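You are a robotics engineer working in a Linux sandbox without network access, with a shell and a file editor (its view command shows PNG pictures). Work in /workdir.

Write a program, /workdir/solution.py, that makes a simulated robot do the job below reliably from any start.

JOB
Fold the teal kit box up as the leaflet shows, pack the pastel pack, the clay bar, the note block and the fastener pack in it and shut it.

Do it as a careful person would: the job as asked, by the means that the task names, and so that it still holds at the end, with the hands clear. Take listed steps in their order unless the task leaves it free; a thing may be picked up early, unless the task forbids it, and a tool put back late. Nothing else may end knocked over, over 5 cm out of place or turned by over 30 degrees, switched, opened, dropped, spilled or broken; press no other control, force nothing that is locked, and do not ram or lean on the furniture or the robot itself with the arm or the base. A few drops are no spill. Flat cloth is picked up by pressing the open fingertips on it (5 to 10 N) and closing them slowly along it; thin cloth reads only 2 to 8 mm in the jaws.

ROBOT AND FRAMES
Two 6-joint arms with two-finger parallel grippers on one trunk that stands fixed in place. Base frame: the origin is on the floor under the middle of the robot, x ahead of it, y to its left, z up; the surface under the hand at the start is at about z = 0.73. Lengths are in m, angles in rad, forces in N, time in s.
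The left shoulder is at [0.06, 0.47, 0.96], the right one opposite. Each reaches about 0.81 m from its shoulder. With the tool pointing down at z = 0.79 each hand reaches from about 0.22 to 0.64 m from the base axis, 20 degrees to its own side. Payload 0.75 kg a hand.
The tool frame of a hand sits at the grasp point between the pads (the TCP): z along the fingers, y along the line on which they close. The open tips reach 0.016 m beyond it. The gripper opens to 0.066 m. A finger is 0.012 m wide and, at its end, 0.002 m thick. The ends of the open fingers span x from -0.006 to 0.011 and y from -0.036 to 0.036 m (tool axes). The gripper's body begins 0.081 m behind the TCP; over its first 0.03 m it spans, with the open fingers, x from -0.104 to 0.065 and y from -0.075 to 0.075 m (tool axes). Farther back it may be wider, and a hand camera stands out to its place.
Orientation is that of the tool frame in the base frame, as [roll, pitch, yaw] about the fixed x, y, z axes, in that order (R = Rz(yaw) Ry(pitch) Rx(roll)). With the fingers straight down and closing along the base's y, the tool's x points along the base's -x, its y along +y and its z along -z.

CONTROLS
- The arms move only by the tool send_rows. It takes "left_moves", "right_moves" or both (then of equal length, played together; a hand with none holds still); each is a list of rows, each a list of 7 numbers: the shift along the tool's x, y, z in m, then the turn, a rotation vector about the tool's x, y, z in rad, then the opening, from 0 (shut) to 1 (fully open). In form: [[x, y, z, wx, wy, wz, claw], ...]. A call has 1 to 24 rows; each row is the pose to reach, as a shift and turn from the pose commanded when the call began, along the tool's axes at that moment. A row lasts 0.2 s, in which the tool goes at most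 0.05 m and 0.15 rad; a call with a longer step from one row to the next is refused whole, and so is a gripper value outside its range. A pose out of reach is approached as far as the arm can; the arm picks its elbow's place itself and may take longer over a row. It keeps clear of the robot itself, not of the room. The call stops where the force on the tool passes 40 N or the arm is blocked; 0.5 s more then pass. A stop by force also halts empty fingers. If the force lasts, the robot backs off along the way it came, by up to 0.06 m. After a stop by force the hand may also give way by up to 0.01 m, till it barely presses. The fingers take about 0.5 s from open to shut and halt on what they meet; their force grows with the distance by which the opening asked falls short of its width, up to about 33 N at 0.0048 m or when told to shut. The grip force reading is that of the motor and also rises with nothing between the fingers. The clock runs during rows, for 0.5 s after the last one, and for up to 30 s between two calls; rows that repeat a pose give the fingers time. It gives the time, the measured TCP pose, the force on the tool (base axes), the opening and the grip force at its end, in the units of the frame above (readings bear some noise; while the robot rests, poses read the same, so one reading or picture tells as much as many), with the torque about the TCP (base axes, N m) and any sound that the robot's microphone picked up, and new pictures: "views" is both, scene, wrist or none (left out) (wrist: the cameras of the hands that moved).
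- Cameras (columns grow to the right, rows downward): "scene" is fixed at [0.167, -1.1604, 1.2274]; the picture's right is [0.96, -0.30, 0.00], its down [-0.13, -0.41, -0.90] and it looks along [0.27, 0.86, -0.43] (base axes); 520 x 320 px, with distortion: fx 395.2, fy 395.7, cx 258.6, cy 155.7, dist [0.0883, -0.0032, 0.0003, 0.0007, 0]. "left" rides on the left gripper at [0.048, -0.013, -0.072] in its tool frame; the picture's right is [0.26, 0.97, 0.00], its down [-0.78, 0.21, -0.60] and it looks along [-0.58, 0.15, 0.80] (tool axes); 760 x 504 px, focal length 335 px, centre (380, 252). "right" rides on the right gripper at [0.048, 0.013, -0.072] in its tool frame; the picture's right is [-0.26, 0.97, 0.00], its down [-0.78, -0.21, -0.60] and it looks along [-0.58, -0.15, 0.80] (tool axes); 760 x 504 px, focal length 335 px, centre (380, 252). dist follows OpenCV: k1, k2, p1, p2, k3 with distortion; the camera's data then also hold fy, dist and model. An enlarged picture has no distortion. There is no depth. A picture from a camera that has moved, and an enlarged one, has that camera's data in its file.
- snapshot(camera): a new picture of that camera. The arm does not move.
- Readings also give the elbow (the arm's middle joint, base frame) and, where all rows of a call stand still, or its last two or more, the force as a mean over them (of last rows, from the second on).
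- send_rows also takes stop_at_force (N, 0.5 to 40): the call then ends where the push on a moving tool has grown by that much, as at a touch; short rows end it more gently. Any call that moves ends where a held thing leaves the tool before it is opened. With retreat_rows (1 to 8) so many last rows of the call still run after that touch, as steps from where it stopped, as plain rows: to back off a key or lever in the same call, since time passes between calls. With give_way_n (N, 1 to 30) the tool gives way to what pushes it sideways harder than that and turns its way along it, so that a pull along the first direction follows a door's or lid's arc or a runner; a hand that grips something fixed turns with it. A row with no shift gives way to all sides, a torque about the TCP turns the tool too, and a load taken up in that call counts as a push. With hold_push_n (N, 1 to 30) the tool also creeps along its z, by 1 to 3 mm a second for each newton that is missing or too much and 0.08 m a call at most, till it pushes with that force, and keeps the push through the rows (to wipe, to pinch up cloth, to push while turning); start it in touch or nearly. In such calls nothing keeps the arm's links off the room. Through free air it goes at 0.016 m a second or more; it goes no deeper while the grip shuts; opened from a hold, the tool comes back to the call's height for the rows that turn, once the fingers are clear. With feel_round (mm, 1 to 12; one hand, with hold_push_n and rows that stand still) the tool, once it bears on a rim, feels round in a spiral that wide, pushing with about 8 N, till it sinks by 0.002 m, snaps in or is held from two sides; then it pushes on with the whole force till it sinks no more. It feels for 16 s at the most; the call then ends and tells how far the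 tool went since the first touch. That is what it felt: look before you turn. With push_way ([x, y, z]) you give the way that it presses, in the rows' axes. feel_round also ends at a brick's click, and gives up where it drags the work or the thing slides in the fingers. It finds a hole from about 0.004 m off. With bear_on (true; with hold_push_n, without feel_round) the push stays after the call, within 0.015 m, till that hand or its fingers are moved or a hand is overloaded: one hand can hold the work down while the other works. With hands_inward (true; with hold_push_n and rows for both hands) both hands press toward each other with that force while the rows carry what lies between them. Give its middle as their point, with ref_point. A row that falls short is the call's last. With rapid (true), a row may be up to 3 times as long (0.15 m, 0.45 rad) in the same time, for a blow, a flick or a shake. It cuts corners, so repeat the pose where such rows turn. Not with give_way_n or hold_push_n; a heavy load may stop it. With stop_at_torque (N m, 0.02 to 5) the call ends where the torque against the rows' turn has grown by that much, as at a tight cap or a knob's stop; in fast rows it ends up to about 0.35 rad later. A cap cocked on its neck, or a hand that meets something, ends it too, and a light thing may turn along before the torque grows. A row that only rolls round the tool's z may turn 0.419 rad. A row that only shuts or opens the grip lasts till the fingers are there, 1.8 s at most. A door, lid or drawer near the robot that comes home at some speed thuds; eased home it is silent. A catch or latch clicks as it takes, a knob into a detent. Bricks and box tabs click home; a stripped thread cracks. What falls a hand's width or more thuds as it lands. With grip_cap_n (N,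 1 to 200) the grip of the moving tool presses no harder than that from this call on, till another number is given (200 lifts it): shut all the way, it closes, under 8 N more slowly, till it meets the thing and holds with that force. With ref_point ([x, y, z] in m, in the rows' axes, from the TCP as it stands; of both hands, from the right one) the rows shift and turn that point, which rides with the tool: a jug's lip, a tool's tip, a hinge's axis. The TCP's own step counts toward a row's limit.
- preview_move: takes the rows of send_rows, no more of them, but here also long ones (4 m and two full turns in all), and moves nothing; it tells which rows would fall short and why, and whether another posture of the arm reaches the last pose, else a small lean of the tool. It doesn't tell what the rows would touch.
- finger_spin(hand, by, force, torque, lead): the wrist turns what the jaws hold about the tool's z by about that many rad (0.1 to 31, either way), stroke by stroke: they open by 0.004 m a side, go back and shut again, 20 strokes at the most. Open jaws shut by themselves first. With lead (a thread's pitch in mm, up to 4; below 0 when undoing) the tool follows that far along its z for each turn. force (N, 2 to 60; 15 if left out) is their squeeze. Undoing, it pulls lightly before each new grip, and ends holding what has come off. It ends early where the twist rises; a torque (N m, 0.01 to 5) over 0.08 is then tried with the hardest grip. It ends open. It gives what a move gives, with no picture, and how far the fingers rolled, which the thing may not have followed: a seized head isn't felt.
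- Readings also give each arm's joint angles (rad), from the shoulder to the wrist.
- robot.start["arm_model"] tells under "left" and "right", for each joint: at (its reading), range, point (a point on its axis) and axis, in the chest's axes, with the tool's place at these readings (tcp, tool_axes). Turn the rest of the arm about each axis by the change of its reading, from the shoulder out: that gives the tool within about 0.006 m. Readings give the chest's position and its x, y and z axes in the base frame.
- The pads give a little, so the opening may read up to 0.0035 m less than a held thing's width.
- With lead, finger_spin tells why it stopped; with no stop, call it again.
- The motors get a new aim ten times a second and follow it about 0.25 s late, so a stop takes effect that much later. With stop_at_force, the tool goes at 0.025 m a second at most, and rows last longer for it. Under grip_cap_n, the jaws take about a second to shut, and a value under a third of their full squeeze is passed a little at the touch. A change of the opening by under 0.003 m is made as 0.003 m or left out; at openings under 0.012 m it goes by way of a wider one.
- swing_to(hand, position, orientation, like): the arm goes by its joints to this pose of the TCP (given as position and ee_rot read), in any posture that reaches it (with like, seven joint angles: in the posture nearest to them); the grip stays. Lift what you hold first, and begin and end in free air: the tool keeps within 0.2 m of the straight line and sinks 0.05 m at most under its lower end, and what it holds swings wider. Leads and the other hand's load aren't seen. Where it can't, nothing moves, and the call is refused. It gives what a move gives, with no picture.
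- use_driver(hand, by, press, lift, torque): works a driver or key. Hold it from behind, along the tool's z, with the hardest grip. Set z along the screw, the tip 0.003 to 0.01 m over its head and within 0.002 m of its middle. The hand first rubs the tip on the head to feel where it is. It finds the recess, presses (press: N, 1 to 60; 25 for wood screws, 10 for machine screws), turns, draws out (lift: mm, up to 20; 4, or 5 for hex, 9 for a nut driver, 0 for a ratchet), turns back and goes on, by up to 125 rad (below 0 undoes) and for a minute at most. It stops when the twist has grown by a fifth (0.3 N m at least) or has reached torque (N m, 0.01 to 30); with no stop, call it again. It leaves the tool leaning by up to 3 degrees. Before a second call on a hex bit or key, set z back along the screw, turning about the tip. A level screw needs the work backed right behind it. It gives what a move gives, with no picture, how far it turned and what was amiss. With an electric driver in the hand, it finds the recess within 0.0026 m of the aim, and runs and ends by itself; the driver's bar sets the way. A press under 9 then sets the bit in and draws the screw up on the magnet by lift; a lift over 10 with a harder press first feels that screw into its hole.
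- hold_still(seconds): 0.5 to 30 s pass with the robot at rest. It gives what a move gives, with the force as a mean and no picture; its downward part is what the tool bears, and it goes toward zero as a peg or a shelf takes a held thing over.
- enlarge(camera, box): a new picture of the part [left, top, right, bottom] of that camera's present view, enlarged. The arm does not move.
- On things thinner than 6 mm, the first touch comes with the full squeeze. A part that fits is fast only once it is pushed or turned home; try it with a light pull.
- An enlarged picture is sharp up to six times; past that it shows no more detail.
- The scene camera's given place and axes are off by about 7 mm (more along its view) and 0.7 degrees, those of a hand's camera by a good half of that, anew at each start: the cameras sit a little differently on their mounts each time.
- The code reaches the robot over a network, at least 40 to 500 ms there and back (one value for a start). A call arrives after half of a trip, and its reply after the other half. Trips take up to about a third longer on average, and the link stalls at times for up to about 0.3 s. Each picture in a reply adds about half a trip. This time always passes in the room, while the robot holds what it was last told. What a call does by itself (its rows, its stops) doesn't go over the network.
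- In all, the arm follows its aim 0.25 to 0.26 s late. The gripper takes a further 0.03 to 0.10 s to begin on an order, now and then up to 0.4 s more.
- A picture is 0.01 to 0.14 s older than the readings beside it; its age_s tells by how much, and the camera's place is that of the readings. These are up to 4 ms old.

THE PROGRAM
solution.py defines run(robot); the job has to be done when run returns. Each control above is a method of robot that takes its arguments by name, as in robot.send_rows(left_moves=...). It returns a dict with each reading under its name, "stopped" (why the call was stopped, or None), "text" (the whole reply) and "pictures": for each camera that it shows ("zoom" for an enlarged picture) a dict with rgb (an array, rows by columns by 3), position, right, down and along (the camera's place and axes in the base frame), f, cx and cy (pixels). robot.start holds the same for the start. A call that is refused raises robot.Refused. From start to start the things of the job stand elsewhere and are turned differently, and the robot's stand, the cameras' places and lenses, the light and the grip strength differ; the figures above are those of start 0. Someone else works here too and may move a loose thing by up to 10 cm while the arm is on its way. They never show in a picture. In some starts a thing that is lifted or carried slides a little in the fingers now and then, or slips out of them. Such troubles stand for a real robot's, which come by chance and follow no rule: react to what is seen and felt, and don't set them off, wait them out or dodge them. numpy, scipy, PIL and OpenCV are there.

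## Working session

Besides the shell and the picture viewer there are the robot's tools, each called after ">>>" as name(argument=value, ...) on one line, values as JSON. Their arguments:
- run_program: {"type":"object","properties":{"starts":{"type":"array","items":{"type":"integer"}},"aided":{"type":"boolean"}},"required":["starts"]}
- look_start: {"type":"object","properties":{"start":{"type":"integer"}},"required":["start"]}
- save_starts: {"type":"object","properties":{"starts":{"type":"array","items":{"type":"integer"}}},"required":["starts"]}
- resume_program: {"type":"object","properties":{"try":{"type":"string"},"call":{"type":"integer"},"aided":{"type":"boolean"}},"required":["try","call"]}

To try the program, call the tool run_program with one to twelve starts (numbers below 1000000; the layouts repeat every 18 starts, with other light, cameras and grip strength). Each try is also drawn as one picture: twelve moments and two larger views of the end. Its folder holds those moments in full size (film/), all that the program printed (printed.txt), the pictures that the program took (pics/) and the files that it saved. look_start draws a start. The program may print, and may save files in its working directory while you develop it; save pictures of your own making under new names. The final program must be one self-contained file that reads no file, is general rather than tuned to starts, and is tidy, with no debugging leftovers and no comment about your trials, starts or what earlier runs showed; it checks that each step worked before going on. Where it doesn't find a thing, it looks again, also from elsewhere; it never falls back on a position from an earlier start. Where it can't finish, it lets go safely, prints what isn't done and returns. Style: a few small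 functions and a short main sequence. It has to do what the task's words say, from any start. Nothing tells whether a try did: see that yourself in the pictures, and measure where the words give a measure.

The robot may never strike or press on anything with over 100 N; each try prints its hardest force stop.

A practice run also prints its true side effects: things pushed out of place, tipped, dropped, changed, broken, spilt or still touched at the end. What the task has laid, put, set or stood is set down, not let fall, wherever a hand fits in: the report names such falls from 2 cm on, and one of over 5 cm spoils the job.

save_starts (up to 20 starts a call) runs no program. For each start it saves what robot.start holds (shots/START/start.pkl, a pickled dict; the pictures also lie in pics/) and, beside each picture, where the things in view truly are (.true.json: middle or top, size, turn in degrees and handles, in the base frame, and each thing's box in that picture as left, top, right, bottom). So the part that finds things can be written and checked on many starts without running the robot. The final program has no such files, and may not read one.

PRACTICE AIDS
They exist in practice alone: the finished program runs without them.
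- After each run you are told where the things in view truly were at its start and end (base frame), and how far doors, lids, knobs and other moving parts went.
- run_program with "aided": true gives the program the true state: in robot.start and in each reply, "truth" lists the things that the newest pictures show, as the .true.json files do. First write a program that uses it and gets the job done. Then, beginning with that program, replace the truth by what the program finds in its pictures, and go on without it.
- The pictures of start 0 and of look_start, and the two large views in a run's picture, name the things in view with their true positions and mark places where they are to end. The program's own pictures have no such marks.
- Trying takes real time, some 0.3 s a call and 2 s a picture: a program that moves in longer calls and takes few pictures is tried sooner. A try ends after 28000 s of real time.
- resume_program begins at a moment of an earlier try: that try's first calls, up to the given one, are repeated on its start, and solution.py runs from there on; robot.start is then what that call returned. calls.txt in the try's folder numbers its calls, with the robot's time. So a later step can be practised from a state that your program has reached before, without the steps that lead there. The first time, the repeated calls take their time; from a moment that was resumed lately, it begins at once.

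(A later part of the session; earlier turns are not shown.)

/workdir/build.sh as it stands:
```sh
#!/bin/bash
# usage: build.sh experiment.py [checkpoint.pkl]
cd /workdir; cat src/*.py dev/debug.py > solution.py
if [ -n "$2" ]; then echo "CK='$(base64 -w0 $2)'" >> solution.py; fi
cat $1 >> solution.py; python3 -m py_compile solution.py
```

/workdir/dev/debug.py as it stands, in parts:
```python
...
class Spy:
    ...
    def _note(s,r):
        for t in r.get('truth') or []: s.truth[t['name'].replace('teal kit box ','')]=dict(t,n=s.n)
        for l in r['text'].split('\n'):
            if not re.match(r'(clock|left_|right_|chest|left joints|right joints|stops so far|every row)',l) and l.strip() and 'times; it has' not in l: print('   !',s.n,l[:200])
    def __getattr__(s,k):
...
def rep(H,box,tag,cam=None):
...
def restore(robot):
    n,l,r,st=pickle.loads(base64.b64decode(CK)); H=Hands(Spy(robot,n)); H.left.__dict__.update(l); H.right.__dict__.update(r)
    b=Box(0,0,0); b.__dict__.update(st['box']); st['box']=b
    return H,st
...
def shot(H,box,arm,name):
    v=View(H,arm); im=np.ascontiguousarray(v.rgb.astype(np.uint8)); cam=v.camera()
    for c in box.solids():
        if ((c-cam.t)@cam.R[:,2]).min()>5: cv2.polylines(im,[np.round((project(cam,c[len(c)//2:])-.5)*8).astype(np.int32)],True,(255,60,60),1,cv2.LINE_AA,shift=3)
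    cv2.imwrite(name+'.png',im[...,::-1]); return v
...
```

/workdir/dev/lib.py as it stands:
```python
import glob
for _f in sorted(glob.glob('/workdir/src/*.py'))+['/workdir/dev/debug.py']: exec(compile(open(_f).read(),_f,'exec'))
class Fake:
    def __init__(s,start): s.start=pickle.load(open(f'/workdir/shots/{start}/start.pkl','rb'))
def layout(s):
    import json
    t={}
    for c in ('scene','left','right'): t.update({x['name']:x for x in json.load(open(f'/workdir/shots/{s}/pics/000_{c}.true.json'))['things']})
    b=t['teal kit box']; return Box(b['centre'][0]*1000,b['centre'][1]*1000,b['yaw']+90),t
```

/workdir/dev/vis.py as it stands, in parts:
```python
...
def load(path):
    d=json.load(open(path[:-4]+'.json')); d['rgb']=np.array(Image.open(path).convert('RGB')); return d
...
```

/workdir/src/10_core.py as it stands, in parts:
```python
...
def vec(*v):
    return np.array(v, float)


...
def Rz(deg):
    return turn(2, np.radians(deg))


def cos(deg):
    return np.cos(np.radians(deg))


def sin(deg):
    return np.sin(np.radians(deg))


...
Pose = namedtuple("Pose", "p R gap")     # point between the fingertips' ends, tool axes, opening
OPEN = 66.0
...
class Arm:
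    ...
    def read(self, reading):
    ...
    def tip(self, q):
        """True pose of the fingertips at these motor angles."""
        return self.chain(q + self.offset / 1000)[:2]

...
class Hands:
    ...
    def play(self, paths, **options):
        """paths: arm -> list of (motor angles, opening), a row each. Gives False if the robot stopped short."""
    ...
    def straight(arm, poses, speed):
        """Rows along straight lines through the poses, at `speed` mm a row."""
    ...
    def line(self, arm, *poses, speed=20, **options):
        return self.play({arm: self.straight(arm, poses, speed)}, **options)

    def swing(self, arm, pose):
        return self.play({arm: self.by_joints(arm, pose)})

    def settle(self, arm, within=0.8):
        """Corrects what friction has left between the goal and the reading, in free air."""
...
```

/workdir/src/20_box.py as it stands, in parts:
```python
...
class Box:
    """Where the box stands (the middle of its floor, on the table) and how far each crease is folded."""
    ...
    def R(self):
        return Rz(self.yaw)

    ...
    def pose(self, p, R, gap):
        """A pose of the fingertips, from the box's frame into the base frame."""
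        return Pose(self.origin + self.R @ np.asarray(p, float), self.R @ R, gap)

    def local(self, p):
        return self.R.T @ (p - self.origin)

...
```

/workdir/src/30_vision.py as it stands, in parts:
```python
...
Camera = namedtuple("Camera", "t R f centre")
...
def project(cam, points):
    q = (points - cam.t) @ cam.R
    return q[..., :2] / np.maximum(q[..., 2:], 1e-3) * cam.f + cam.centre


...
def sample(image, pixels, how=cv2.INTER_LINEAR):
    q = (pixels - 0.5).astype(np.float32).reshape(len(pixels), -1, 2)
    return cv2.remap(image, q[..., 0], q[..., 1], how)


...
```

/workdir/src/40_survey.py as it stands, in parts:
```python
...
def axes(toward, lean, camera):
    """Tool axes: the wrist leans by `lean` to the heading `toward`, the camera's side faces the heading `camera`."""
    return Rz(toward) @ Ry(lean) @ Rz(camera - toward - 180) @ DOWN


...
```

View /workdir/runs/010_start12/over.png

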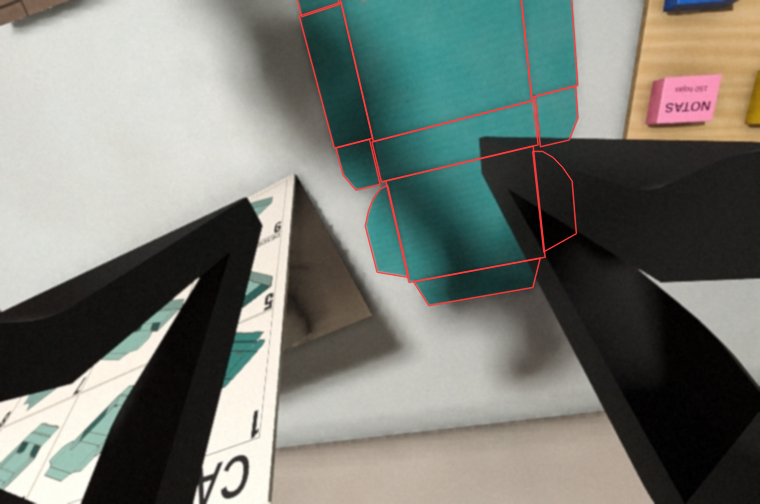

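View /workdir/runs/010_start12/film.png

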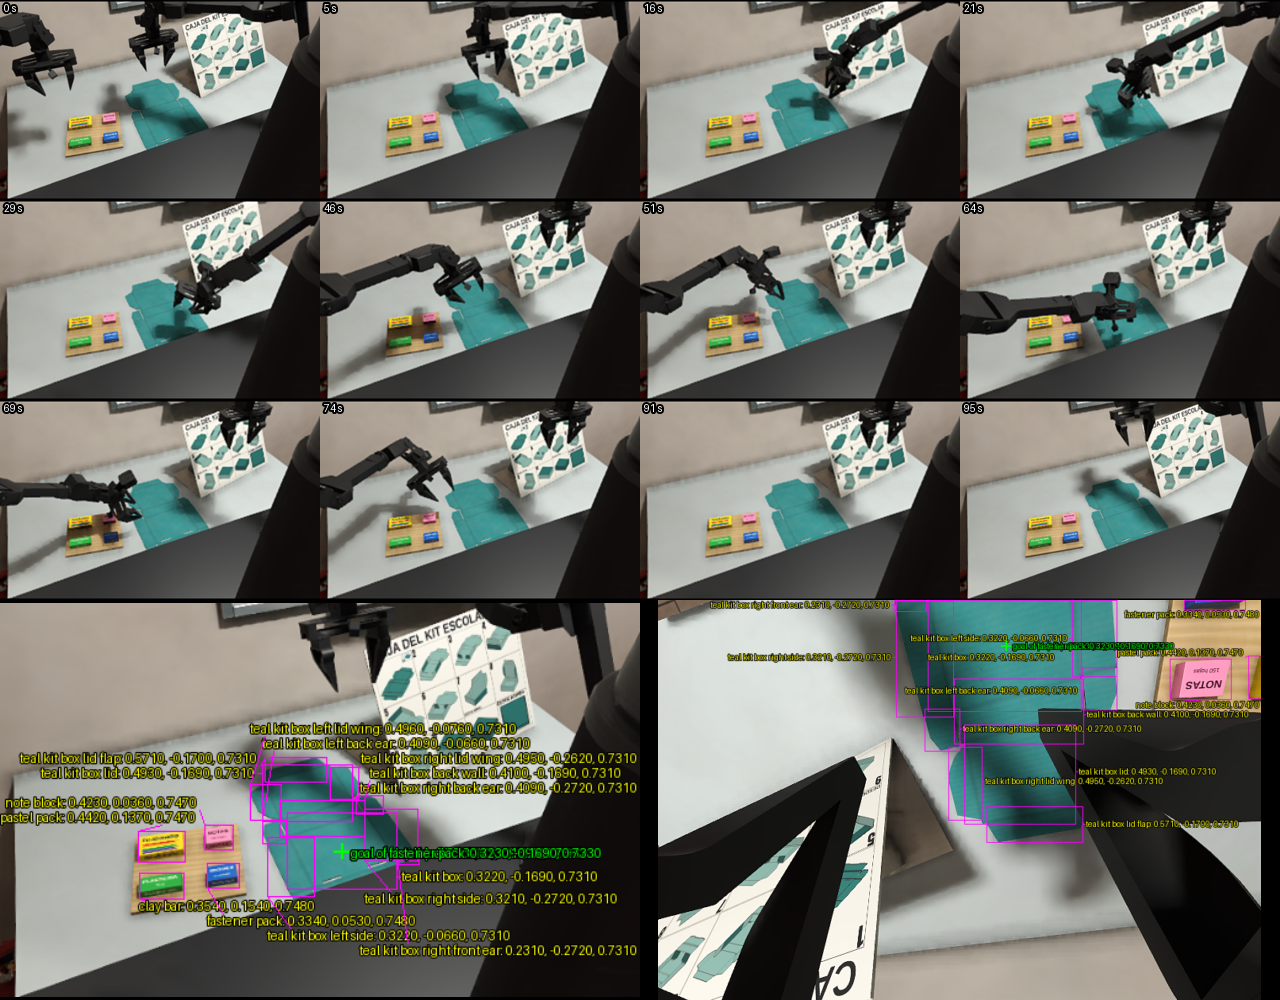

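```bash
cd /workdir; cat > dev/top.py <<'E'
exec(open('dev/lib.py').read())
import sys
out=[]
for r in sys.argv[1:]:
    rgb,cam,b=pickle.load(open(f'runs/{r}/over.pkl','rb')); cam=Camera(*cam); box=Box(b['x'],b['y'],b['yaw'],b['z'])
    U,V=np.meshgrid(np.arange(400,-250,-1.),np.arange(300,-450,-1.),indexing='ij')
    P=np.stack([U,V,0*U],-1)@box.R.T+box.origin
    im=np.ascontiguousarray(sample(rgb,project(cam,P)))
    for u in range(-200,401,100): cv2.line(im,(0,400-u),(750,400-u),(255,0,0),1)
    for v in range(-400,301,100): cv2.line(im,(300-v,0),(300-v,650),(255,0,0),1)
    out.append(im); print(r,box.local(cam.t))
cv2.imwrite('m.png',np.hstack(out)[...,::-1])
E
python3 dev/top.py 010_start12 010_start7; ls runs/010_start7 runs/010_start7/pics | head -50
```

```text
010_start12 [ 82.7 -43.  377.3]
010_start7 [ 71.  -56.2 382.5]
runs/010_start7:
calls.txt
ck_survey.pkl
film
film.png
over.pkl
over.png
pics
printed.txt
solution.py

runs/010_start7/pics:
000_left.json
000_left.png
000_right.json
000_right.png
000_scene.json
000_scene.png
005_right.json
005_right.png
009_right.json
009_right.png
013_right.json
013_right.png
017_right.json
017_right.png
020_right.json
020_right.png
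024_right.json
024_right.png
028_right.json
028_right.png
034_left.json
034_left.png
038_left.json
038_left.png
042_left.json
042_left.png
046_left.json
046_left.png
050_left.json
050_left.png
054_left.json
054_left.png
058_left.json
058_left.png
067_right.json
067_right.png
```

View /workdir/m.png

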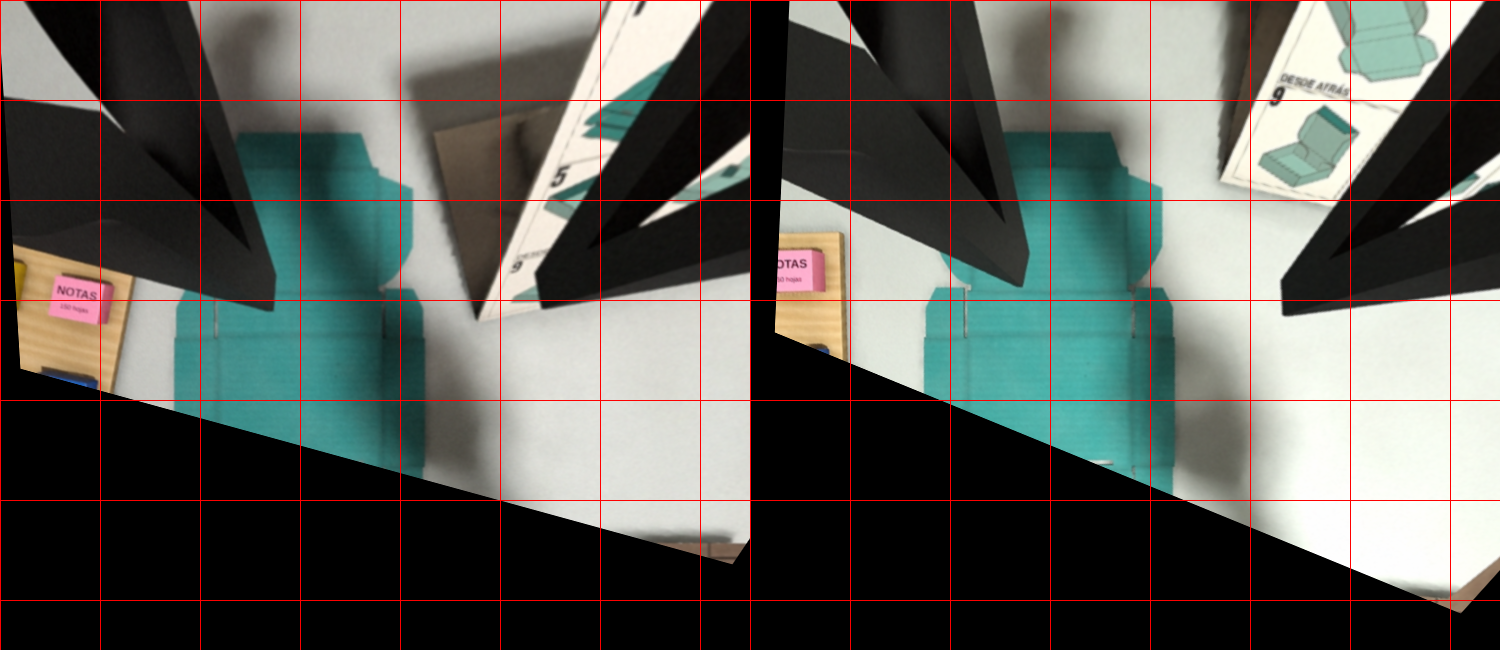

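```bash
cd /workdir; sed -i "s/|every row)'/|every row|taken)'/" dev/debug.py
cat > dev/e8.py <<'E'
def finger(box,p,toward,lean,camera,gap=OPEN):
    """pose that puts the lower finger's inner tip edge at p (box frame)"""
    R=axes(toward,lean,camera); y=R[:,1]*np.sign(R[:,1]@(Rz(toward)@vec(-1,0,0)))
    return box.pose(vec(*p)+y*gap/2,R,gap)
def here(arm): return Pose(*arm.tip(arm.goal),arm.gap)
def shifted(pose,d): return pose._replace(p=pose.p+d)
def run(robot):
    H,st=restore(robot); box=st['box']; L,Rr=H.left,H.right
    H.swing(Rr,finger(box,(-10,-129,80),-90,35,180))
    hold=box.pose((0,30,3),axes(90,35,180),0)
    H.swing(L,shifted(hold,(0,30,100))); H.line(L,shifted(hold,(0,0,8))); H.settle(L); rep(H,box,'above','scene')
    H.line(L,shifted(hold,(0,0,-4)),speed=3); rep(H,box,'pressed')
    H.line(Rr,finger(box,(-10,-129,8),-90,35,180)); H.settle(Rr); rep(H,box,'R above')
    H.line(Rr,finger(box,(-10,-129,-2),-90,35,180),speed=2); rep(H,box,'R touch')
    z=-2+(Rr.tip(Rr.q)[0]-Rr.tip(Rr.goal)[0])[2]; print('table at',z)
    shot(H,box,Rr,'a')
    H.line(Rr,finger(box,(-10,-129,z-.3),-90,35,180),finger(box,(-10,-121,z-.3),-90,35,180),speed=1.5); rep(H,box,'pushed')
    shot(H,box,Rr,'b')
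    for a in (5,15,30,50,70,90,110,130):
        r=39.5
        H.line(Rr,finger(box,(-10,-81.5-r*cos(a),z+r*sin(a)),-90,35,180),speed=3); rep(H,box,f'a{a}')
        if a in (30,90): shot(H,box,Rr,f'c{a}')
    H.line(Rr,finger(box,(-10,-100,70),-90,35,180),speed=5); rep(H,box,'released'); shot(H,box,Rr,'d')
    H.robot.hold_still(seconds=10); rep(H,box,'10s')
E
./build.sh dev/e8.py runs/010_start7/ck_survey.pkl; tail -3 runs/010_start7/calls.txt
```

```text
49 100.7 s send_rows
50 102.1 s send_rows
51 102.6 s snapshot
```

>>> resume_program(try="runs/010_start7", call=51, aided=true)

```text
start 7: the program ran to its end; ended at 162 s after 29 calls; force stops 0; side effects: kit box is still touched; picture: runs/011_start7/film.png
truly, at the start (base frame, m): teal kit box middle [0.335, -0.153, 0.731], turned -84.0 degrees; pastel pack middle [0.423, 0.202, 0.747], turned -82.0 degrees; teal kit box inside top [0.337, -0.152, 0.733], turned -84.0 degrees; clay bar middle [0.333, 0.19, 0.748], turned -82.0 degrees; note block middle [0.436, 0.1, 0.747], turned -82.0 degrees; fastener pack middle [0.347, 0.088, 0.748], turned -82.0 degrees; school goods board middle [0.384, 0.151, 0.734], turned -82.0 degrees; teal kit box left front ear middle [0.235, -0.06, 0.731], turned to -0.0 degrees (shut 90.0, open 0.0); teal kit box left side middle [0.325, -0.05, 0.731], turned to 0.0 degrees (shut 90.0, open 0.0); teal kit box front wall middle [0.248, -0.162, 0.731], turned to -0.0 degrees (shut 90.0, open 0.0); teal kit box wall top middle [0.223, -0.164, 0.731], turned to -0.0 degrees (shut 90.0, open 0.0); teal kit box inner wall middle [0.198, -0.167, 0.731], turned to -0.0 degrees (shut 90.0, open 0.0); teal kit box left back ear middle [0.412, -0.041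, 0.731], turned to 0.0 degrees (shut 90.0, open 0.0); teal kit box left lid wing middle [0.499, -0.042, 0.731], turned to 0.0 degrees (shut 90.0, open 0.0); teal kit box back wall middle [0.423, -0.143, 0.731], turned to -0.0 degrees (shut 90.0, open 0.0); teal kit box right front ear middle [0.256, -0.265, 0.731], turned to -0.0 degrees (shut 90.0, open 0.0)
truly, at the end (base frame, m): teal kit box middle [0.338, -0.155, 0.731], turned -84.0 degrees; pastel pack middle [0.423, 0.202, 0.747], turned -82.0 degrees; teal kit box inside top [0.339, -0.155, 0.733], turned -84.0 degrees; clay bar middle [0.333, 0.19, 0.748], turned -82.0 degrees; note block middle [0.436, 0.1, 0.747], turned -82.0 degrees; fastener pack middle [0.347, 0.088, 0.748], turned -82.0 degrees; teal kit box left side middle [0.327, -0.052, 0.732], turned to 0.0 degrees (shut 90.0, open 0.0); teal kit box back wall middle [0.426, -0.146, 0.731], turned to 0.0 degrees (shut 90.0, open 0.0); teal kit box front wall middle [0.25, -0.164, 0.731], turned to 0.0 degrees (shut 90.0, open 0.0); teal kit box right side middle [0.349, -0.258, 0.731], turned to 0.0 degrees (shut 90.0, open 0.0); teal kit box left back ear middle [0.414, -0.043, 0.732], turned to 0.0 degrees (shut 90.0, open 0.0); teal kit box left front ear middle [0.237, -0.062, 0.732], turned to -0.0 degrees (shut 90.0, open 0.0); teal kit box wall top middle [0.225, -0.167, 0.732], turned to -0.0 degrees (shut 90.0, open 0.0); teal kit box right front ear middle [0.259, -0.267, 0.732], turned to 0.0 degrees (shut 90.0, open 0.0); teal kit box right back ear middle [0.436, -0.248, 0.732], turned to 0.0 degrees (shut 90.0, open 0.0); teal kit box inner wall middle [0.201, -0.169, 0.732], turned to -0.0 degrees (shut 90.0, open 0.0)
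truly, parts that move: teal kit box left front ear turns from 90 (shut) to 0 (open) degrees: -0 at the start, -0 to -0 on the way, -0 at the end; teal kit box left side turns from 90 (shut) to 0 (open) degrees: 0 at the start, 0 to 0 on the way, 0 at the end; teal kit box front wall turns from 90 (shut) to 0 (open) degrees: -0 at the start, -0 to -0 on the way, 0 at the end; teal kit box wall top turns from 90 (shut) to 0 (open) degrees: -0 at the start, -0 to -0 on the way, -0 at the end; teal kit box inner wall turns from 90 (shut) to 0 (open) degrees: -0 at the start, -0 to -0 on the way, -0 at the end; teal kit box left back ear turns from 90 (shut) to 0 (open) degrees: 0 at the start, 0 to 0 on the way, 0 at the end; teal kit box left lid wing turns from 90 (shut) to 0 (open) degrees: 0 at the start, 0 to 0 on the way, 0 at the end; teal kit box back wall turns from 90 (shut) to 0 (open) degrees: -0 at the start, -0 to -0 on the way, 0 at the end
[59] above:  box(-8 -3 -1 y-0 t0) |l -1 30 9.7 e -1.1 0.4 -1.3 F 3 -7 -5 w0.0 |r -12 -99 98.7 e -1.7 3.4 -0.3 F 3 1 -1 w65.9
[60] pressed:  box(-7 -4 -1 y-0 t0) |l -0 27 3.3 e -0.1 -2.5 4.3 F -5 10 7 w0.0 |r -12 -99 98.8 e -1.8 3.3 -0.2 F 3 2 -2 w65.9
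[63] R above:  box(-7 -4 -1 y-0 t0) |l 0 27 3.3 e 0.2 -3.1 4.3 F -4 6 5 w0.0 |r -11 -102 26.4 e -0.5 -0.0 -0.5 F 5 1 -4 w65.9
[64] R touch:  box(-6 -4 -1 y-0 t0) |l 1 27 3.3 e 0.8 -3.4 4.3 F -4 6 6 w0.0 |r -10 -103 19.6 e 0.5 -0.6 2.7 F -8 -2 13 w65.6
table at 0.714147086687376
[66] pushed:  box(-6 -5 -1 y-0 t0) |l 1 26 3.3 e 1.1 -3.6 4.3 F -3 6 6 w0.0 |r -5 -100 19.7 e 4.8 -5.7 0.3 F -4 -6 6 w65.9
[68] a5:  box(-6 -4 -1 y-0 t0) |l 1 26 3.3 e 1.3 -3.6 4.3 F -3 7 4 w0.0 |r -8 -94 23.4 e 1.5 0.1 0.3 F 3 -0 -5 w65.9
[69] a15:  box(-6 -4 -1 y-0 t0) |l 1 26 3.2 e 1.2 -3.7 4.2 F -3 7 5 w0.0 |r -8 -92 30.9 e 1.8 0.3 1.1 F 4 0 -5 w65.9
[70] a30:  box(-6 -4 -1 y-0 t0) |l 1 26 3.2 e 1.3 -3.8 4.2 F -3 7 5 w0.0 |r -10 -88 39.9 e -0.4 0.2 0.5 F -1 0 -5 w65.9
[72] a50:  box(-6 -4 -1 y-0 t0) |l 1 26 3.2 e 1.4 -4.0 4.2 F -2 5 6 w0.0 |r -9 -80 50.4 e 0.8 -0.1 0.5 F -0 -1 -5 w65.9
[73] a70:  box(-6 -4 -1 y-0 t0) |l 1 26 3.2 e 1.5 -4.0 4.2 F -3 5 5 w0.0 |r -9 -68 57.0 e 1.0 0.2 0.2 F -1 -0 -5 w65.9
[74] a90:  box(-6 -5 -1 y-0 t0) |l 2 26 3.2 e 1.6 -4.1 4.2 F -2 5 4 w0.0 |r -9 -55 60.4 e 0.8 -0.3 1.3 F -2 -2 -1 w65.9
[76] a110:  box(-6 -5 -1 y-0 t0) |l 2 26 3.2 e 1.7 -4.2 4.2 F -3 4 6 w0.0 |r -9 -41 58.3 e 0.8 -0.4 1.6 F -4 -2 2 w65.9
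[77] a130:  box(-6 -5 -1 y-0 t0) |l 2 26 3.2 e 1.7 -4.3 4.2 F -3 4 4 w0.0 |r -8 -29 50.6 e 1.5 0.2 0.7 F -3 -2 3 w65.9
[78] released:  box(-5 -5 -1 y-0 t0) |l 2 26 3.2 e 1.7 -4.0 4.2 F -2 3 5 w0.0 |r -11 -72 88.0 e -1.0 1.0 -0.9 F 4 2 -4 w65.9
[80] 10s:  box(-5 -5 -1 y-0 t0) |l 2 26 3.2 e 1.7 -4.0 4.2 F -2 3 5 w0.0 |r -11 -72 88.0 e -1.0 1.0 -0.9 F 4 2 -4 w65.9
```

```bash
cd /workdir; cat dev/mont.py; python3 dev/mont.py 2 1 runs/011_start7/{a,b,c30,c90}.png
```

```text
import sys,glob
from PIL import Image,ImageDraw
def mont(fs,cols,out='/workdir/m.png',scale=1.0):
    ims=[Image.open(f).convert('RGB') for f in fs]
    w=int(max(i.width for i in ims)*scale);h=int(max(i.height for i in ims)*scale)
    W=Image.new('RGB',(w*cols,h*((len(ims)+cols-1)//cols)))
    for k,(i,f) in enumerate(zip(ims,fs)):
        i=i.resize((int(i.width*scale),int(i.height*scale)),Image.LANCZOS)
        ImageDraw.Draw(i).text((3,3),f.split('/')[-1][:-4],fill=(255,255,0))
        W.paste(i,((k%cols)*w,(k//cols)*h))
    W.save(out)
if __name__=='__main__':
    cols=int(sys.argv[1]); sc=float(sys.argv[2])
    mont(sys.argv[3:],cols,scale=sc)
```

View /workdir/m.png

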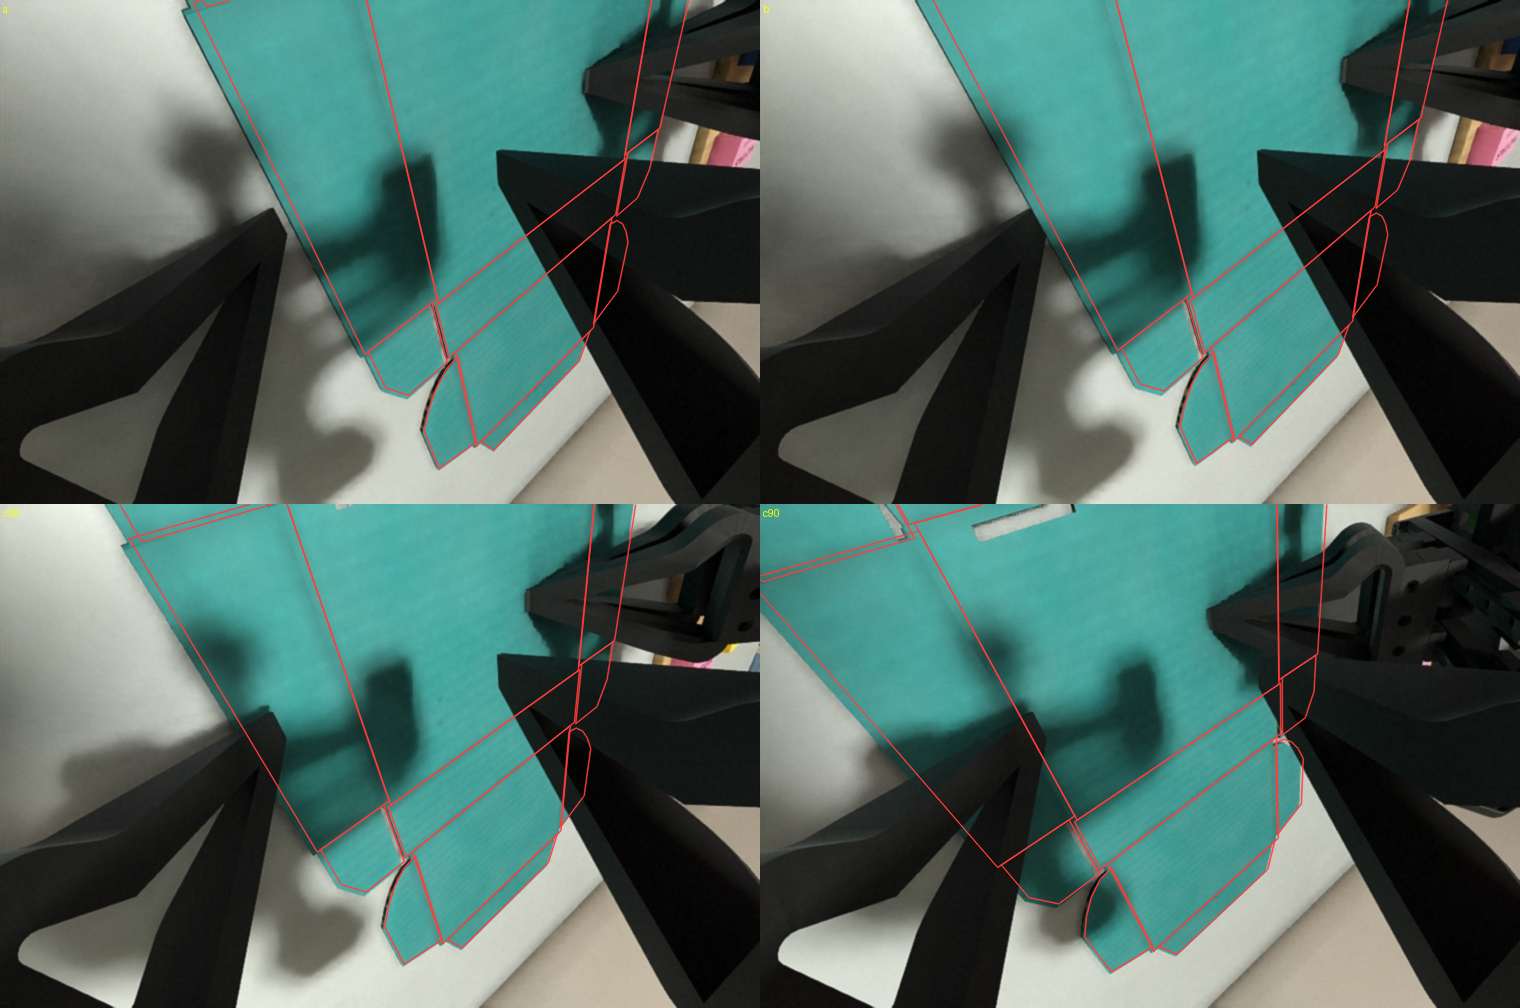

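```bash
cd /workdir; cat > dev/h.py <<'E'
def finger(box,p,toward,lean,camera,gap=OPEN):
    """pose that puts the lower finger's inner tip edge at p (box frame)"""
    R=axes(toward,lean,camera); y=R[:,1]*np.sign(R[:,1]@(Rz(toward)@vec(-1,0,0)))
    return box.pose(vec(*p)+y*gap/2,R,gap)
def here(arm): return Pose(*arm.tip(arm.goal),arm.gap)
def shifted(pose,d): return pose._replace(p=pose.p+d)
E
sed -i 's#dev/debug.py >#dev/debug.py dev/h.py >#' build.sh
cat > dev/e8.py <<'E'
def run(robot):
    H,st=restore(robot); box=st['box']; L,Rr=H.left,H.right
    H.swing(Rr,finger(box,(-10,-131,80),-90,35,180))
    hold=box.pose((0,30,3),axes(90,35,180),0)
    H.swing(L,shifted(hold,(0,30,100))); H.line(L,shifted(hold,(0,0,8))); H.settle(L); rep(H,box,'above','scene')
    H.line(L,shifted(hold,(0,0,-7)),speed=3); rep(H,box,'pressed')
    H.line(Rr,finger(box,(-10,-133,8),-90,35,180)); H.settle(Rr); rep(H,box,'R above')
    z=1.4
    H.line(Rr,finger(box,(-10,-133,z),-90,35,180),speed=2); H.settle(Rr,.4); rep(H,box,'R hover')
    for v in (-128,-124,-120,-116):
        H.line(Rr,finger(box,(-10,v,z),-90,35,180),speed=1.5); rep(H,box,f'pushed {v}')
    shot(H,box,Rr,'b')
    for a in (5,15,30,50,70,90,110,130):
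        r=35
        H.line(Rr,finger(box,(-10,-81.5-r*cos(a),z+r*sin(a)),-90,35-max(0,a-30)*.6,180),speed=3); rep(H,box,f'a{a}')
        if a in (30,90): shot(H,box,Rr,f'c{a}')
    H.line(Rr,finger(box,(-10,-70,70),-90,0,180),speed=5); rep(H,box,'released'); shot(H,box,Rr,'d')
    H.robot.hold_still(seconds=10); rep(H,box,'10s')
E
./build.sh dev/e8.py runs/010_start7/ck_survey.pkl
```

```text
(no output)
```

>>> resume_program(try="runs/010_start7", call=51, aided=true)

```text
start 7: the program ran to its end; ended at 172 s after 37 calls; force stops 2, the hardest at 40 N; side effects: kit box is still touched; picture: runs/012_start7/film.png
truly, at the start (base frame, m): teal kit box middle [0.335, -0.153, 0.731], turned -84.0 degrees; pastel pack middle [0.423, 0.202, 0.747], turned -82.0 degrees; teal kit box inside top [0.337, -0.152, 0.733], turned -84.0 degrees; clay bar middle [0.333, 0.19, 0.748], turned -82.0 degrees; note block middle [0.436, 0.1, 0.747], turned -82.0 degrees; fastener pack middle [0.347, 0.088, 0.748], turned -82.0 degrees; school goods board middle [0.384, 0.151, 0.734], turned -82.0 degrees; teal kit box left front ear middle [0.235, -0.06, 0.731], turned to -0.0 degrees (shut 90.0, open 0.0); teal kit box left side middle [0.325, -0.05, 0.731], turned to 0.0 degrees (shut 90.0, open 0.0); teal kit box front wall middle [0.248, -0.162, 0.731], turned to -0.0 degrees (shut 90.0, open 0.0); teal kit box wall top middle [0.223, -0.164, 0.731], turned to -0.0 degrees (shut 90.0, open 0.0); teal kit box inner wall middle [0.198, -0.167, 0.731], turned to -0.0 degrees (shut 90.0, open 0.0); teal kit box left back ear middle [0.412, -0.041, 0.731], turned to 0.0 degrees (shut 90.0, open 0.0); teal kit box left lid wing middle [0.499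, -0.042, 0.731], turned to 0.0 degrees (shut 90.0, open 0.0); teal kit box back wall middle [0.423, -0.143, 0.731], turned to -0.0 degrees (shut 90.0, open 0.0); teal kit box right front ear middle [0.256, -0.265, 0.731], turned to -0.0 degrees (shut 90.0, open 0.0)
truly, at the end (base frame, m): teal kit box middle [0.363, -0.143, 0.731], turned -82.0 degrees; pastel pack middle [0.423, 0.202, 0.747], turned -82.0 degrees; teal kit box inside top [0.365, -0.143, 0.733], turned -82.0 degrees; clay bar middle [0.333, 0.19, 0.748], turned -82.0 degrees; note block middle [0.436, 0.1, 0.747], turned -82.0 degrees; fastener pack middle [0.347, 0.088, 0.748], turned -82.0 degrees; teal kit box left side middle [0.349, -0.041, 0.732], turned to 0.4 degrees (shut 90.0, open 0.0); teal kit box back wall middle [0.45, -0.131, 0.732], turned to 0.1 degrees (shut 90.0, open 0.0); teal kit box front wall middle [0.275, -0.156, 0.732], turned to 0.3 degrees (shut 90.0, open 0.0); teal kit box right side middle [0.377, -0.246, 0.732], turned to 0.6 degrees (shut 90.0, open 0.0); teal kit box right front ear middle [0.288, -0.258, 0.732], turned to 0.2 degrees (shut 90.0, open 0.0); teal kit box left front ear middle [0.259, -0.054, 0.732], turned to 0.1 degrees (shut 90.0, open 0.0); teal kit box wall top middle [0.251, -0.159, 0.732], turned to 0.0 degrees (shut 90.0, open 0.0); teal kit box inner wall middle [0.227, -0.162, 0.732], turned to 0.0 degrees (shut 90.0, open 0.0); teal kit box right back ear middle [0.464, -0.233, 0.732], turned to 0.2 degrees (shut 90.0, open 0.0); teal kit box lid middle [0.533, -0.12, 0.732], turned to -0.2 degrees (shut 90.0, open 0.0)
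truly, parts that move: teal kit box left front ear turns from 90 (shut) to 0 (open) degrees: -0 at the start, -0 to 0.1 on the way, 0.1 at the end; teal kit box left side turns from 90 (shut) to 0 (open) degrees: 0 at the start, 0 to 0.4 on the way, 0.4 at the end; teal kit box front wall turns from 90 (shut) to 0 (open) degrees: -0 at the start, -0 to 0.5 on the way, 0.3 at the end; teal kit box wall top turns from 90 (shut) to 0 (open) degrees: -0 at the start, -0 to -0 on the way, 0 at the end; teal kit box inner wall turns from 90 (shut) to 0 (open) degrees: -0 at the start, -0 to -0 on the way, 0 at the end; teal kit box left back ear turns from 90 (shut) to 0 (open) degrees: 0 at the start, 0 to 0.5 on the way, 0.5 at the end; teal kit box left lid wing turns from 90 (shut) to 0 (open) degrees: 0 at the start, 0 to 0 on the way, 0 at the end; teal kit box back wall turns from 90 (shut) to 0 (open) degrees: -0 at the start, -0 to 0.2 on the way, 0.1 at the end
 0.0 F 4 2 -2 w65.9
[60] pressed:  box(-5 -6 -1 y-0 t0) |l 3 27 3.1 e 2.9 -3.4 7.1 F -5 7 9 w0.0 |r -12 -101 99.1 e -1.6 3.3 0.1 F 4 1 -2 w65.9
[65] R above:  box(-4 -7 -1 y-0 t0) |l 3 26 3.1 e 3.5 -3.9 7.1 F -4 8 8 w0.0 |r -10 -106 27.6 e -0.2 -0.4 0.7 F -4 1 3 w65.9
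[70] R hover:  box(-4 -7 -1 y-0 t0) |l 4 26 3.0 e 3.7 -4.2 7.0 F -3 6 8 w0.0 |r -10 -105 20.0 e 0.1 0.6 -0.3 F 4 -1 4 w65.9
[71] pushed -128:  box(-4 -7 -1 y-0 t0) |l 4 26 3.0 e 3.8 -4.4 7.0 F -4 5 8 w0.0 |r -10 -105 19.8 e 0.4 -4.3 -0.5 F -6 -5 5 w65.9
[72] pushed -124:  box(-4 -7 -1 y-0 t0) |l 4 26 3.0 e 3.9 -4.4 7.0 F -4 5 7 w0.0 |r -9 -105 19.3 e 1.2 -7.9 -1.1 F -7 -10 9 w65.9
[73] pushed -120:  box(-4 -7 -1 y-0 t0) |l 4 26 3.3 e 3.8 -4.0 7.3 F -3 5 8 w0.0 |r -7 -102 19.4 e 3.1 -9.5 -1.0 F -6 -8 6 w65.9
[74] pushed -116:  box(-3 -7 -1 y-0 t0) |l 5 26 3.3 e 4.6 -4.2 7.3 F -3 7 8 w0.0 |r -6 -102 19.6 e 4.0 -13.0 -0.8 F -5 -11 10 w65.9
[76] a5: RS=2 box(-3 -6 -1 y-0 t0) |l 5 26 3.2 e 5.3 -4.1 7.2 F -2 6 8 w0.0 |r -5 -101 20.9 e 4.8 -11.7 -2.5 F 4 -6 -5 w65.9
[77] a15:  box(-2 -5 -1 y-0 t0) |l 6 26 3.1 e 5.8 -4.1 7.1 F -2 4 7 w0.0 |r -11 -88 29.4 e -1.3 0.0 0.0 F 2 -0 -4 w65.9
[78] a30:  box(-2 -5 -1 y-0 t0) |l 6 26 3.3 e 5.7 -4.1 7.3 F -2 4 8 w0.0 |r -11 -86 37.5 e -0.6 -0.8 -0.3 F -1 -1 -4 w65.9
[80] a50:  box(-2 -5 -1 y-0 t0) |l 6 26 3.3 e 5.7 -4.2 7.3 F -2 4 7 w0.0 |r -9 -73 42.6 e 0.6 0.4 1.5 F 0 -1 -4 w65.9
[81] a70:  box(-2 -5 -1 y-0 t0) |l 6 26 3.3 e 5.7 -4.2 7.3 F -2 4 6 w0.0 |r -10 -61 41.4 e 0.3 -0.0 0.8 F -4 -4 2 w65.9
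[82] a90:  box(-2 -5 -1 y1 t0) |l 7 26 3.1 e 6.7 -3.9 7.1 F -1 4 6 w0.0 |r -7 -52 39.4 e 3.4 -3.3 3.6 F -7 -9 6 w65.9
   ! 84 stopped in row 5 (right hand): the force on the tool passed its limit at 40 N (the readings are from after the stop) (hand on the other arm); the commanded pose is now the measured one
[84] a110:  box(11 2 -1 y1 t0) |l 20 32 2.9 e 20.3 1.5 6.9 F -1 4 4 w0.0 |r 9 -55 47.9 e 0.0 0.0 0.0 F 4 3 2 w65.9
   ! 85 stopped in row 9 (right hand): the force on the tool passed its limit at 40 N (the readings are from after the stop) (hand on the other arm); the commanded pose is now the measured one
[85] a130:  box(20 7 -1 y2 t0) |l 29 36 2.9 e 29.1 6.0 6.9 F -2 5 4 w0.0 |r 21 -59 56.7 e 0.0 0.0 0.0 F 2 3 2 w65.9
[86] released:  box(20 7 -1 y2 t0) |l 29 36 3.4 e 29.2 5.7 7.4 F -0 2 2 w0.0 |r -12 -38 70.0 e -2.5 -1.3 -0.0 F 5 4 -4 w65.9
[88] 10s:  box(20 7 -1 y2 t0) |l 29 36 3.4 e 29.2 5.7 7.4 F -0 2 2 w0.0 |r -12 -38 70.0 e -2.5 -1.3 -0.0 F 5 4 -4 w65.9
```

```bash
cd /workdir; cat > dev/e9.py <<'E'
def straddle(box,a,toward,lean,camera,gap):
    """inner finger's inner tip edge at a; the outer finger lies toward heading `toward`, raised by lean"""
    R=axes(toward,-lean,camera); y=R[:,1]*np.sign(R[:,1]@(Rz(toward)@vec(1,0,0)))
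    return box.pose(vec(*a)+y*gap/2,R,gap)
def run(robot):
    H,st=restore(robot); box=st['box']; L,Rr=H.left,H.right
    A=lambda z,lean,gap: straddle(box,(0,-70,z),-90,lean,180,gap)
    H.swing(Rr,A(60,-2.5,62)); H.line(Rr,A(8,-2.5,62)); H.settle(Rr); rep(H,box,'above','scene')
    H.line(Rr,A(-1,-2.5,62),speed=2); rep(H,box,'pressed')
    H.play({Rr:H.straight(Rr,[A(-1,-2.5,g) for g in (61,60,59,58,57,56,55,54,53,53)],20)}); rep(H,box,'closed')
    shot(H,box,Rr,'b')
    for lean in (2,6,12,20,30,40,45):
        th=lean+np.degrees(np.arcsin(11.5*sin(lean)/43)); g=np.hypot(11.5+43*cos(th),43*sin(th))-1.5
        H.line(Rr,A(-1,lean,g),speed=3); rep(H,box,f'lean {lean} th {th:.0f} gap {g:.1f}'); print('grip',H.robot.last['right_gripper_force'])
        if lean in (12,45): shot(H,box,Rr,f'c{lean}')
    H.line(Rr,A(-1,45,66),speed=3); rep(H,box,'open')
    H.line(Rr,A(40,45,66),A(60,0,66),speed=10); rep(H,box,'released','right')
    H.robot.hold_still(seconds=10); rep(H,box,'10s')
E
./build.sh dev/e9.py runs/010_start7/ck_survey.pkl
```

```text
(no output)
```

>>> resume_program(try="runs/010_start7", call=51, aided=true)

```text
start 7: the program ran to its end; ended at 148 s after 23 calls; force stops 0; side effects: none; picture: runs/013_start7/film.png
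truly, at the start (base frame, m): teal kit box middle [0.335, -0.153, 0.731], turned -84.0 degrees; pastel pack middle [0.423, 0.202, 0.747], turned -82.0 degrees; teal kit box inside top [0.337, -0.152, 0.733], turned -84.0 degrees; clay bar middle [0.333, 0.19, 0.748], turned -82.0 degrees; note block middle [0.436, 0.1, 0.747], turned -82.0 degrees; fastener pack middle [0.347, 0.088, 0.748], turned -82.0 degrees; school goods board middle [0.384, 0.151, 0.734], turned -82.0 degrees; teal kit box left front ear middle [0.235, -0.06, 0.731], turned to -0.0 degrees (shut 90.0, open 0.0); teal kit box left side middle [0.325, -0.05, 0.731], turned to 0.0 degrees (shut 90.0, open 0.0); teal kit box front wall middle [0.248, -0.162, 0.731], turned to -0.0 degrees (shut 90.0, open 0.0); teal kit box wall top middle [0.223, -0.164, 0.731], turned to -0.0 degrees (shut 90.0, open 0.0); teal kit box inner wall middle [0.198, -0.167, 0.731], turned to -0.0 degrees (shut 90.0, open 0.0); teal kit box left back ear middle [0.412, -0.041, 0.731], turned to 0.0 degrees (shut 90.0, open 0.0); teal kit box left lid wing middle [0.499, -0.042, 0.731], turned to 0.0 degrees (shut 90.0, open 0.0); teal kit box back wall middle [0.423, -0.143, 0.731], turned to -0.0 degrees (shut 90.0, open 0.0); teal kit box right front ear middle [0.256, -0.265, 0.731], turned to -0.0 degrees (shut 90.0, open 0.0)
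truly, at the end (base frame, m): teal kit box middle [0.34, -0.148, 0.732], turned -84.0 degrees; pastel pack middle [0.423, 0.202, 0.747], turned -82.0 degrees; teal kit box inside top [0.342, -0.148, 0.733], turned -84.0 degrees; clay bar middle [0.333, 0.19, 0.748], turned -82.0 degrees; note block middle [0.436, 0.1, 0.747], turned -82.0 degrees; fastener pack middle [0.347, 0.088, 0.748], turned -82.0 degrees; teal kit box right side middle [0.351, -0.251, 0.732], turned to 0.1 degrees (shut 90.0, open 0.0); teal kit box right front ear middle [0.261, -0.26, 0.732], turned to 0.0 degrees (shut 90.0, open 0.0); teal kit box right back ear middle [0.438, -0.241, 0.732], turned to 0.1 degrees (shut 90.0, open 0.0); teal kit box front wall middle [0.252, -0.158, 0.732], turned to 0.2 degrees (shut 90.0, open 0.0); teal kit box back wall middle [0.428, -0.139, 0.732], turned to 0.0 degrees (shut 90.0, open 0.0); teal kit box wall top middle [0.227, -0.16, 0.732], turned to -0.1 degrees (shut 90.0, open 0.0); teal kit box inner wall middle [0.203, -0.163, 0.732], turned to -0.0 degrees (shut 90.0, open 0.0); teal kit box right lid wing middle [0.523, -0.222, 0.732], turned to 0.1 degrees (shut 90.0, open 0.0); teal kit box lid middle [0.51, -0.13, 0.732], turned to -0.0 degrees (shut 90.0, open 0.0); teal kit box left side middle [0.329, -0.046, 0.732], turned to 0.0 degrees (shut 90.0, open 0.0)
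truly, parts that move: teal kit box left front ear turns from 90 (shut) to 0 (open) degrees: -0 at the start, -0 to -0 on the way, -0 at the end; teal kit box left side turns from 90 (shut) to 0 (open) degrees: 0 at the start, 0 to 0 on the way, 0 at the end; teal kit box front wall turns from 90 (shut) to 0 (open) degrees: -0 at the start, -0 to 0.2 on the way, 0.2 at the end; teal kit box wall top turns from 90 (shut) to 0 (open) degrees: -0 at the start, -0.1 to -0 on the way, -0.1 at the end; teal kit box inner wall turns from 90 (shut) to 0 (open) degrees: -0 at the start, -0 to -0 on the way, -0 at the end; teal kit box left back ear turns from 90 (shut) to 0 (open) degrees: 0 at the start, 0 to 0.1 on the way, 0.1 at the end; teal kit box left lid wing turns from 90 (shut) to 0 (open) degrees: 0 at the start, 0 to 0 on the way, 0 at the end; teal kit box back wall turns from 90 (shut) to 0 (open) degrees: -0 at the start, -0 to 0.1 on the way, 0 at the end
[58] above:  box(-8 -3 -1 y-0 t0) |r -0 -102 6.3 e -0.3 -1.4 -0.4 F 4 1 -4 w62.1
[59] pressed:  box(-8 -3 -1 y-0 t0) |r -1 -102 0.8 e -1.0 -0.8 3.2 F -9 -6 17 w61.4
[60] closed:  box(-4 -0 -1 y-0 t0) |r 2 -96 1.0 e 2.0 0.1 3.2 F -8 -6 13 w54.4
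[62] lean 2 th 3 gap 53.0:  box(-4 -0 -1 y-0 t0) |r 2 -96 3.0 e 2.3 0.4 3.0 F -7 -5 12 w54.4
grip 0.1
[63] lean 6 th 8 gap 52.9:  box(-4 -0 -1 y-0 t0) |r 2 -96 5.2 e 2.4 0.3 3.4 F -6 -5 11 w54.4
grip 0.1
[64] lean 12 th 15 gap 52.7:  box(-4 -0 -1 y-0 t0) |r 3 -95 8.1 e 2.6 0.5 3.6 F -5 -6 8 w54.4
grip 0.1
[66] lean 20 th 25 gap 52.1:  box(-4 -0 -1 y-0 t0) |r 3 -93 11.4 e 2.6 1.6 3.5 F -5 -4 9 w50.9
grip 0.1
[67] lean 30 th 38 gap 51.1:  box(-4 -0 -1 y-0 t0) |r 2 -91 15.8 e 2.5 1.0 4.1 F -4 -4 9 w50.9
grip 0.1
[68] lean 40 th 50 gap 49.7:  box(-4 -0 -1 y-0 t0) |r 3 -88 19.5 e 2.6 1.1 4.6 F -5 -6 10 w50.6
grip 0.2
[69] lean 45 th 56 gap 48.9:  box(-4 -0 -1 y-0 t0) |r 2 -86 21.2 e 2.4 0.8 5.0 F -5 -6 8 w50.6
grip 0.2
[71] open:  box(-3 2 -1 y-0 t0) |r 4 -90 26.5 e 3.6 3.8 4.2 F 3 6 -0 w65.6
[73] released:  box(-3 2 -0 y-0 t0) |r -0 -101 60.5 e -0.4 1.9 0.5 F 5 5 -3 w65.9
[74] 10s:  box(-3 2 -0 y-0 t0) |r -0 -101 60.5 e -0.4 1.9 0.5 F 5 5 -3 w65.9
```

```bash
cd /workdir; cat >> dev/h.py <<'E'
def straddle(box,a,toward,lean,camera,gap):
    """inner finger's inner tip edge at a; the outer finger lies toward heading `toward`, raised by lean"""
    R=axes(toward,-lean,camera); y=R[:,1]*np.sign(R[:,1]@(Rz(toward)@vec(1,0,0)))
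    return box.pose(vec(*a)+y*gap/2,R,gap)
E
cat > dev/e9.py <<'E'
def run(robot):
    H,st=restore(robot); box=st['box']; L,Rr=H.left,H.right
    A=lambda z,lean,gap: straddle(box,(0,-70,z),-90,lean,180,gap)
    H.swing(Rr,A(60,-2.5,60)); H.line(Rr,A(8,-2.5,60)); H.settle(Rr); rep(H,box,'above','scene')
    H.line(Rr,A(-1,-2.5,60),speed=2); rep(H,box,'pressed')
    H.play({Rr:[(Rr.goal,0)]*8},grip_cap_n=5); rep(H,box,'closed'); print('grip',H.robot.last['right_gripper_force'])
    shot(H,box,Rr,'b')
    for lean in (2,6,12,20,30,40,45):
        H.line(Rr,A(-1,lean,Rr.width)._replace(gap=0),speed=3); rep(H,box,f'lean {lean}'); print('grip',H.robot.last['right_gripper_force'])
        if lean in (12,45): shot(H,box,Rr,f'c{lean}')
    H.play({Rr:[(Rr.goal,66)]*4}); rep(H,box,'open')
    H.line(Rr,A(40,45,66),A(60,0,66),speed=10); rep(H,box,'released','right')
    H.robot.hold_still(seconds=10); rep(H,box,'10s')
E
./build.sh dev/e9.py runs/010_start7/ck_survey.pkl
```

```text
(no output)
```

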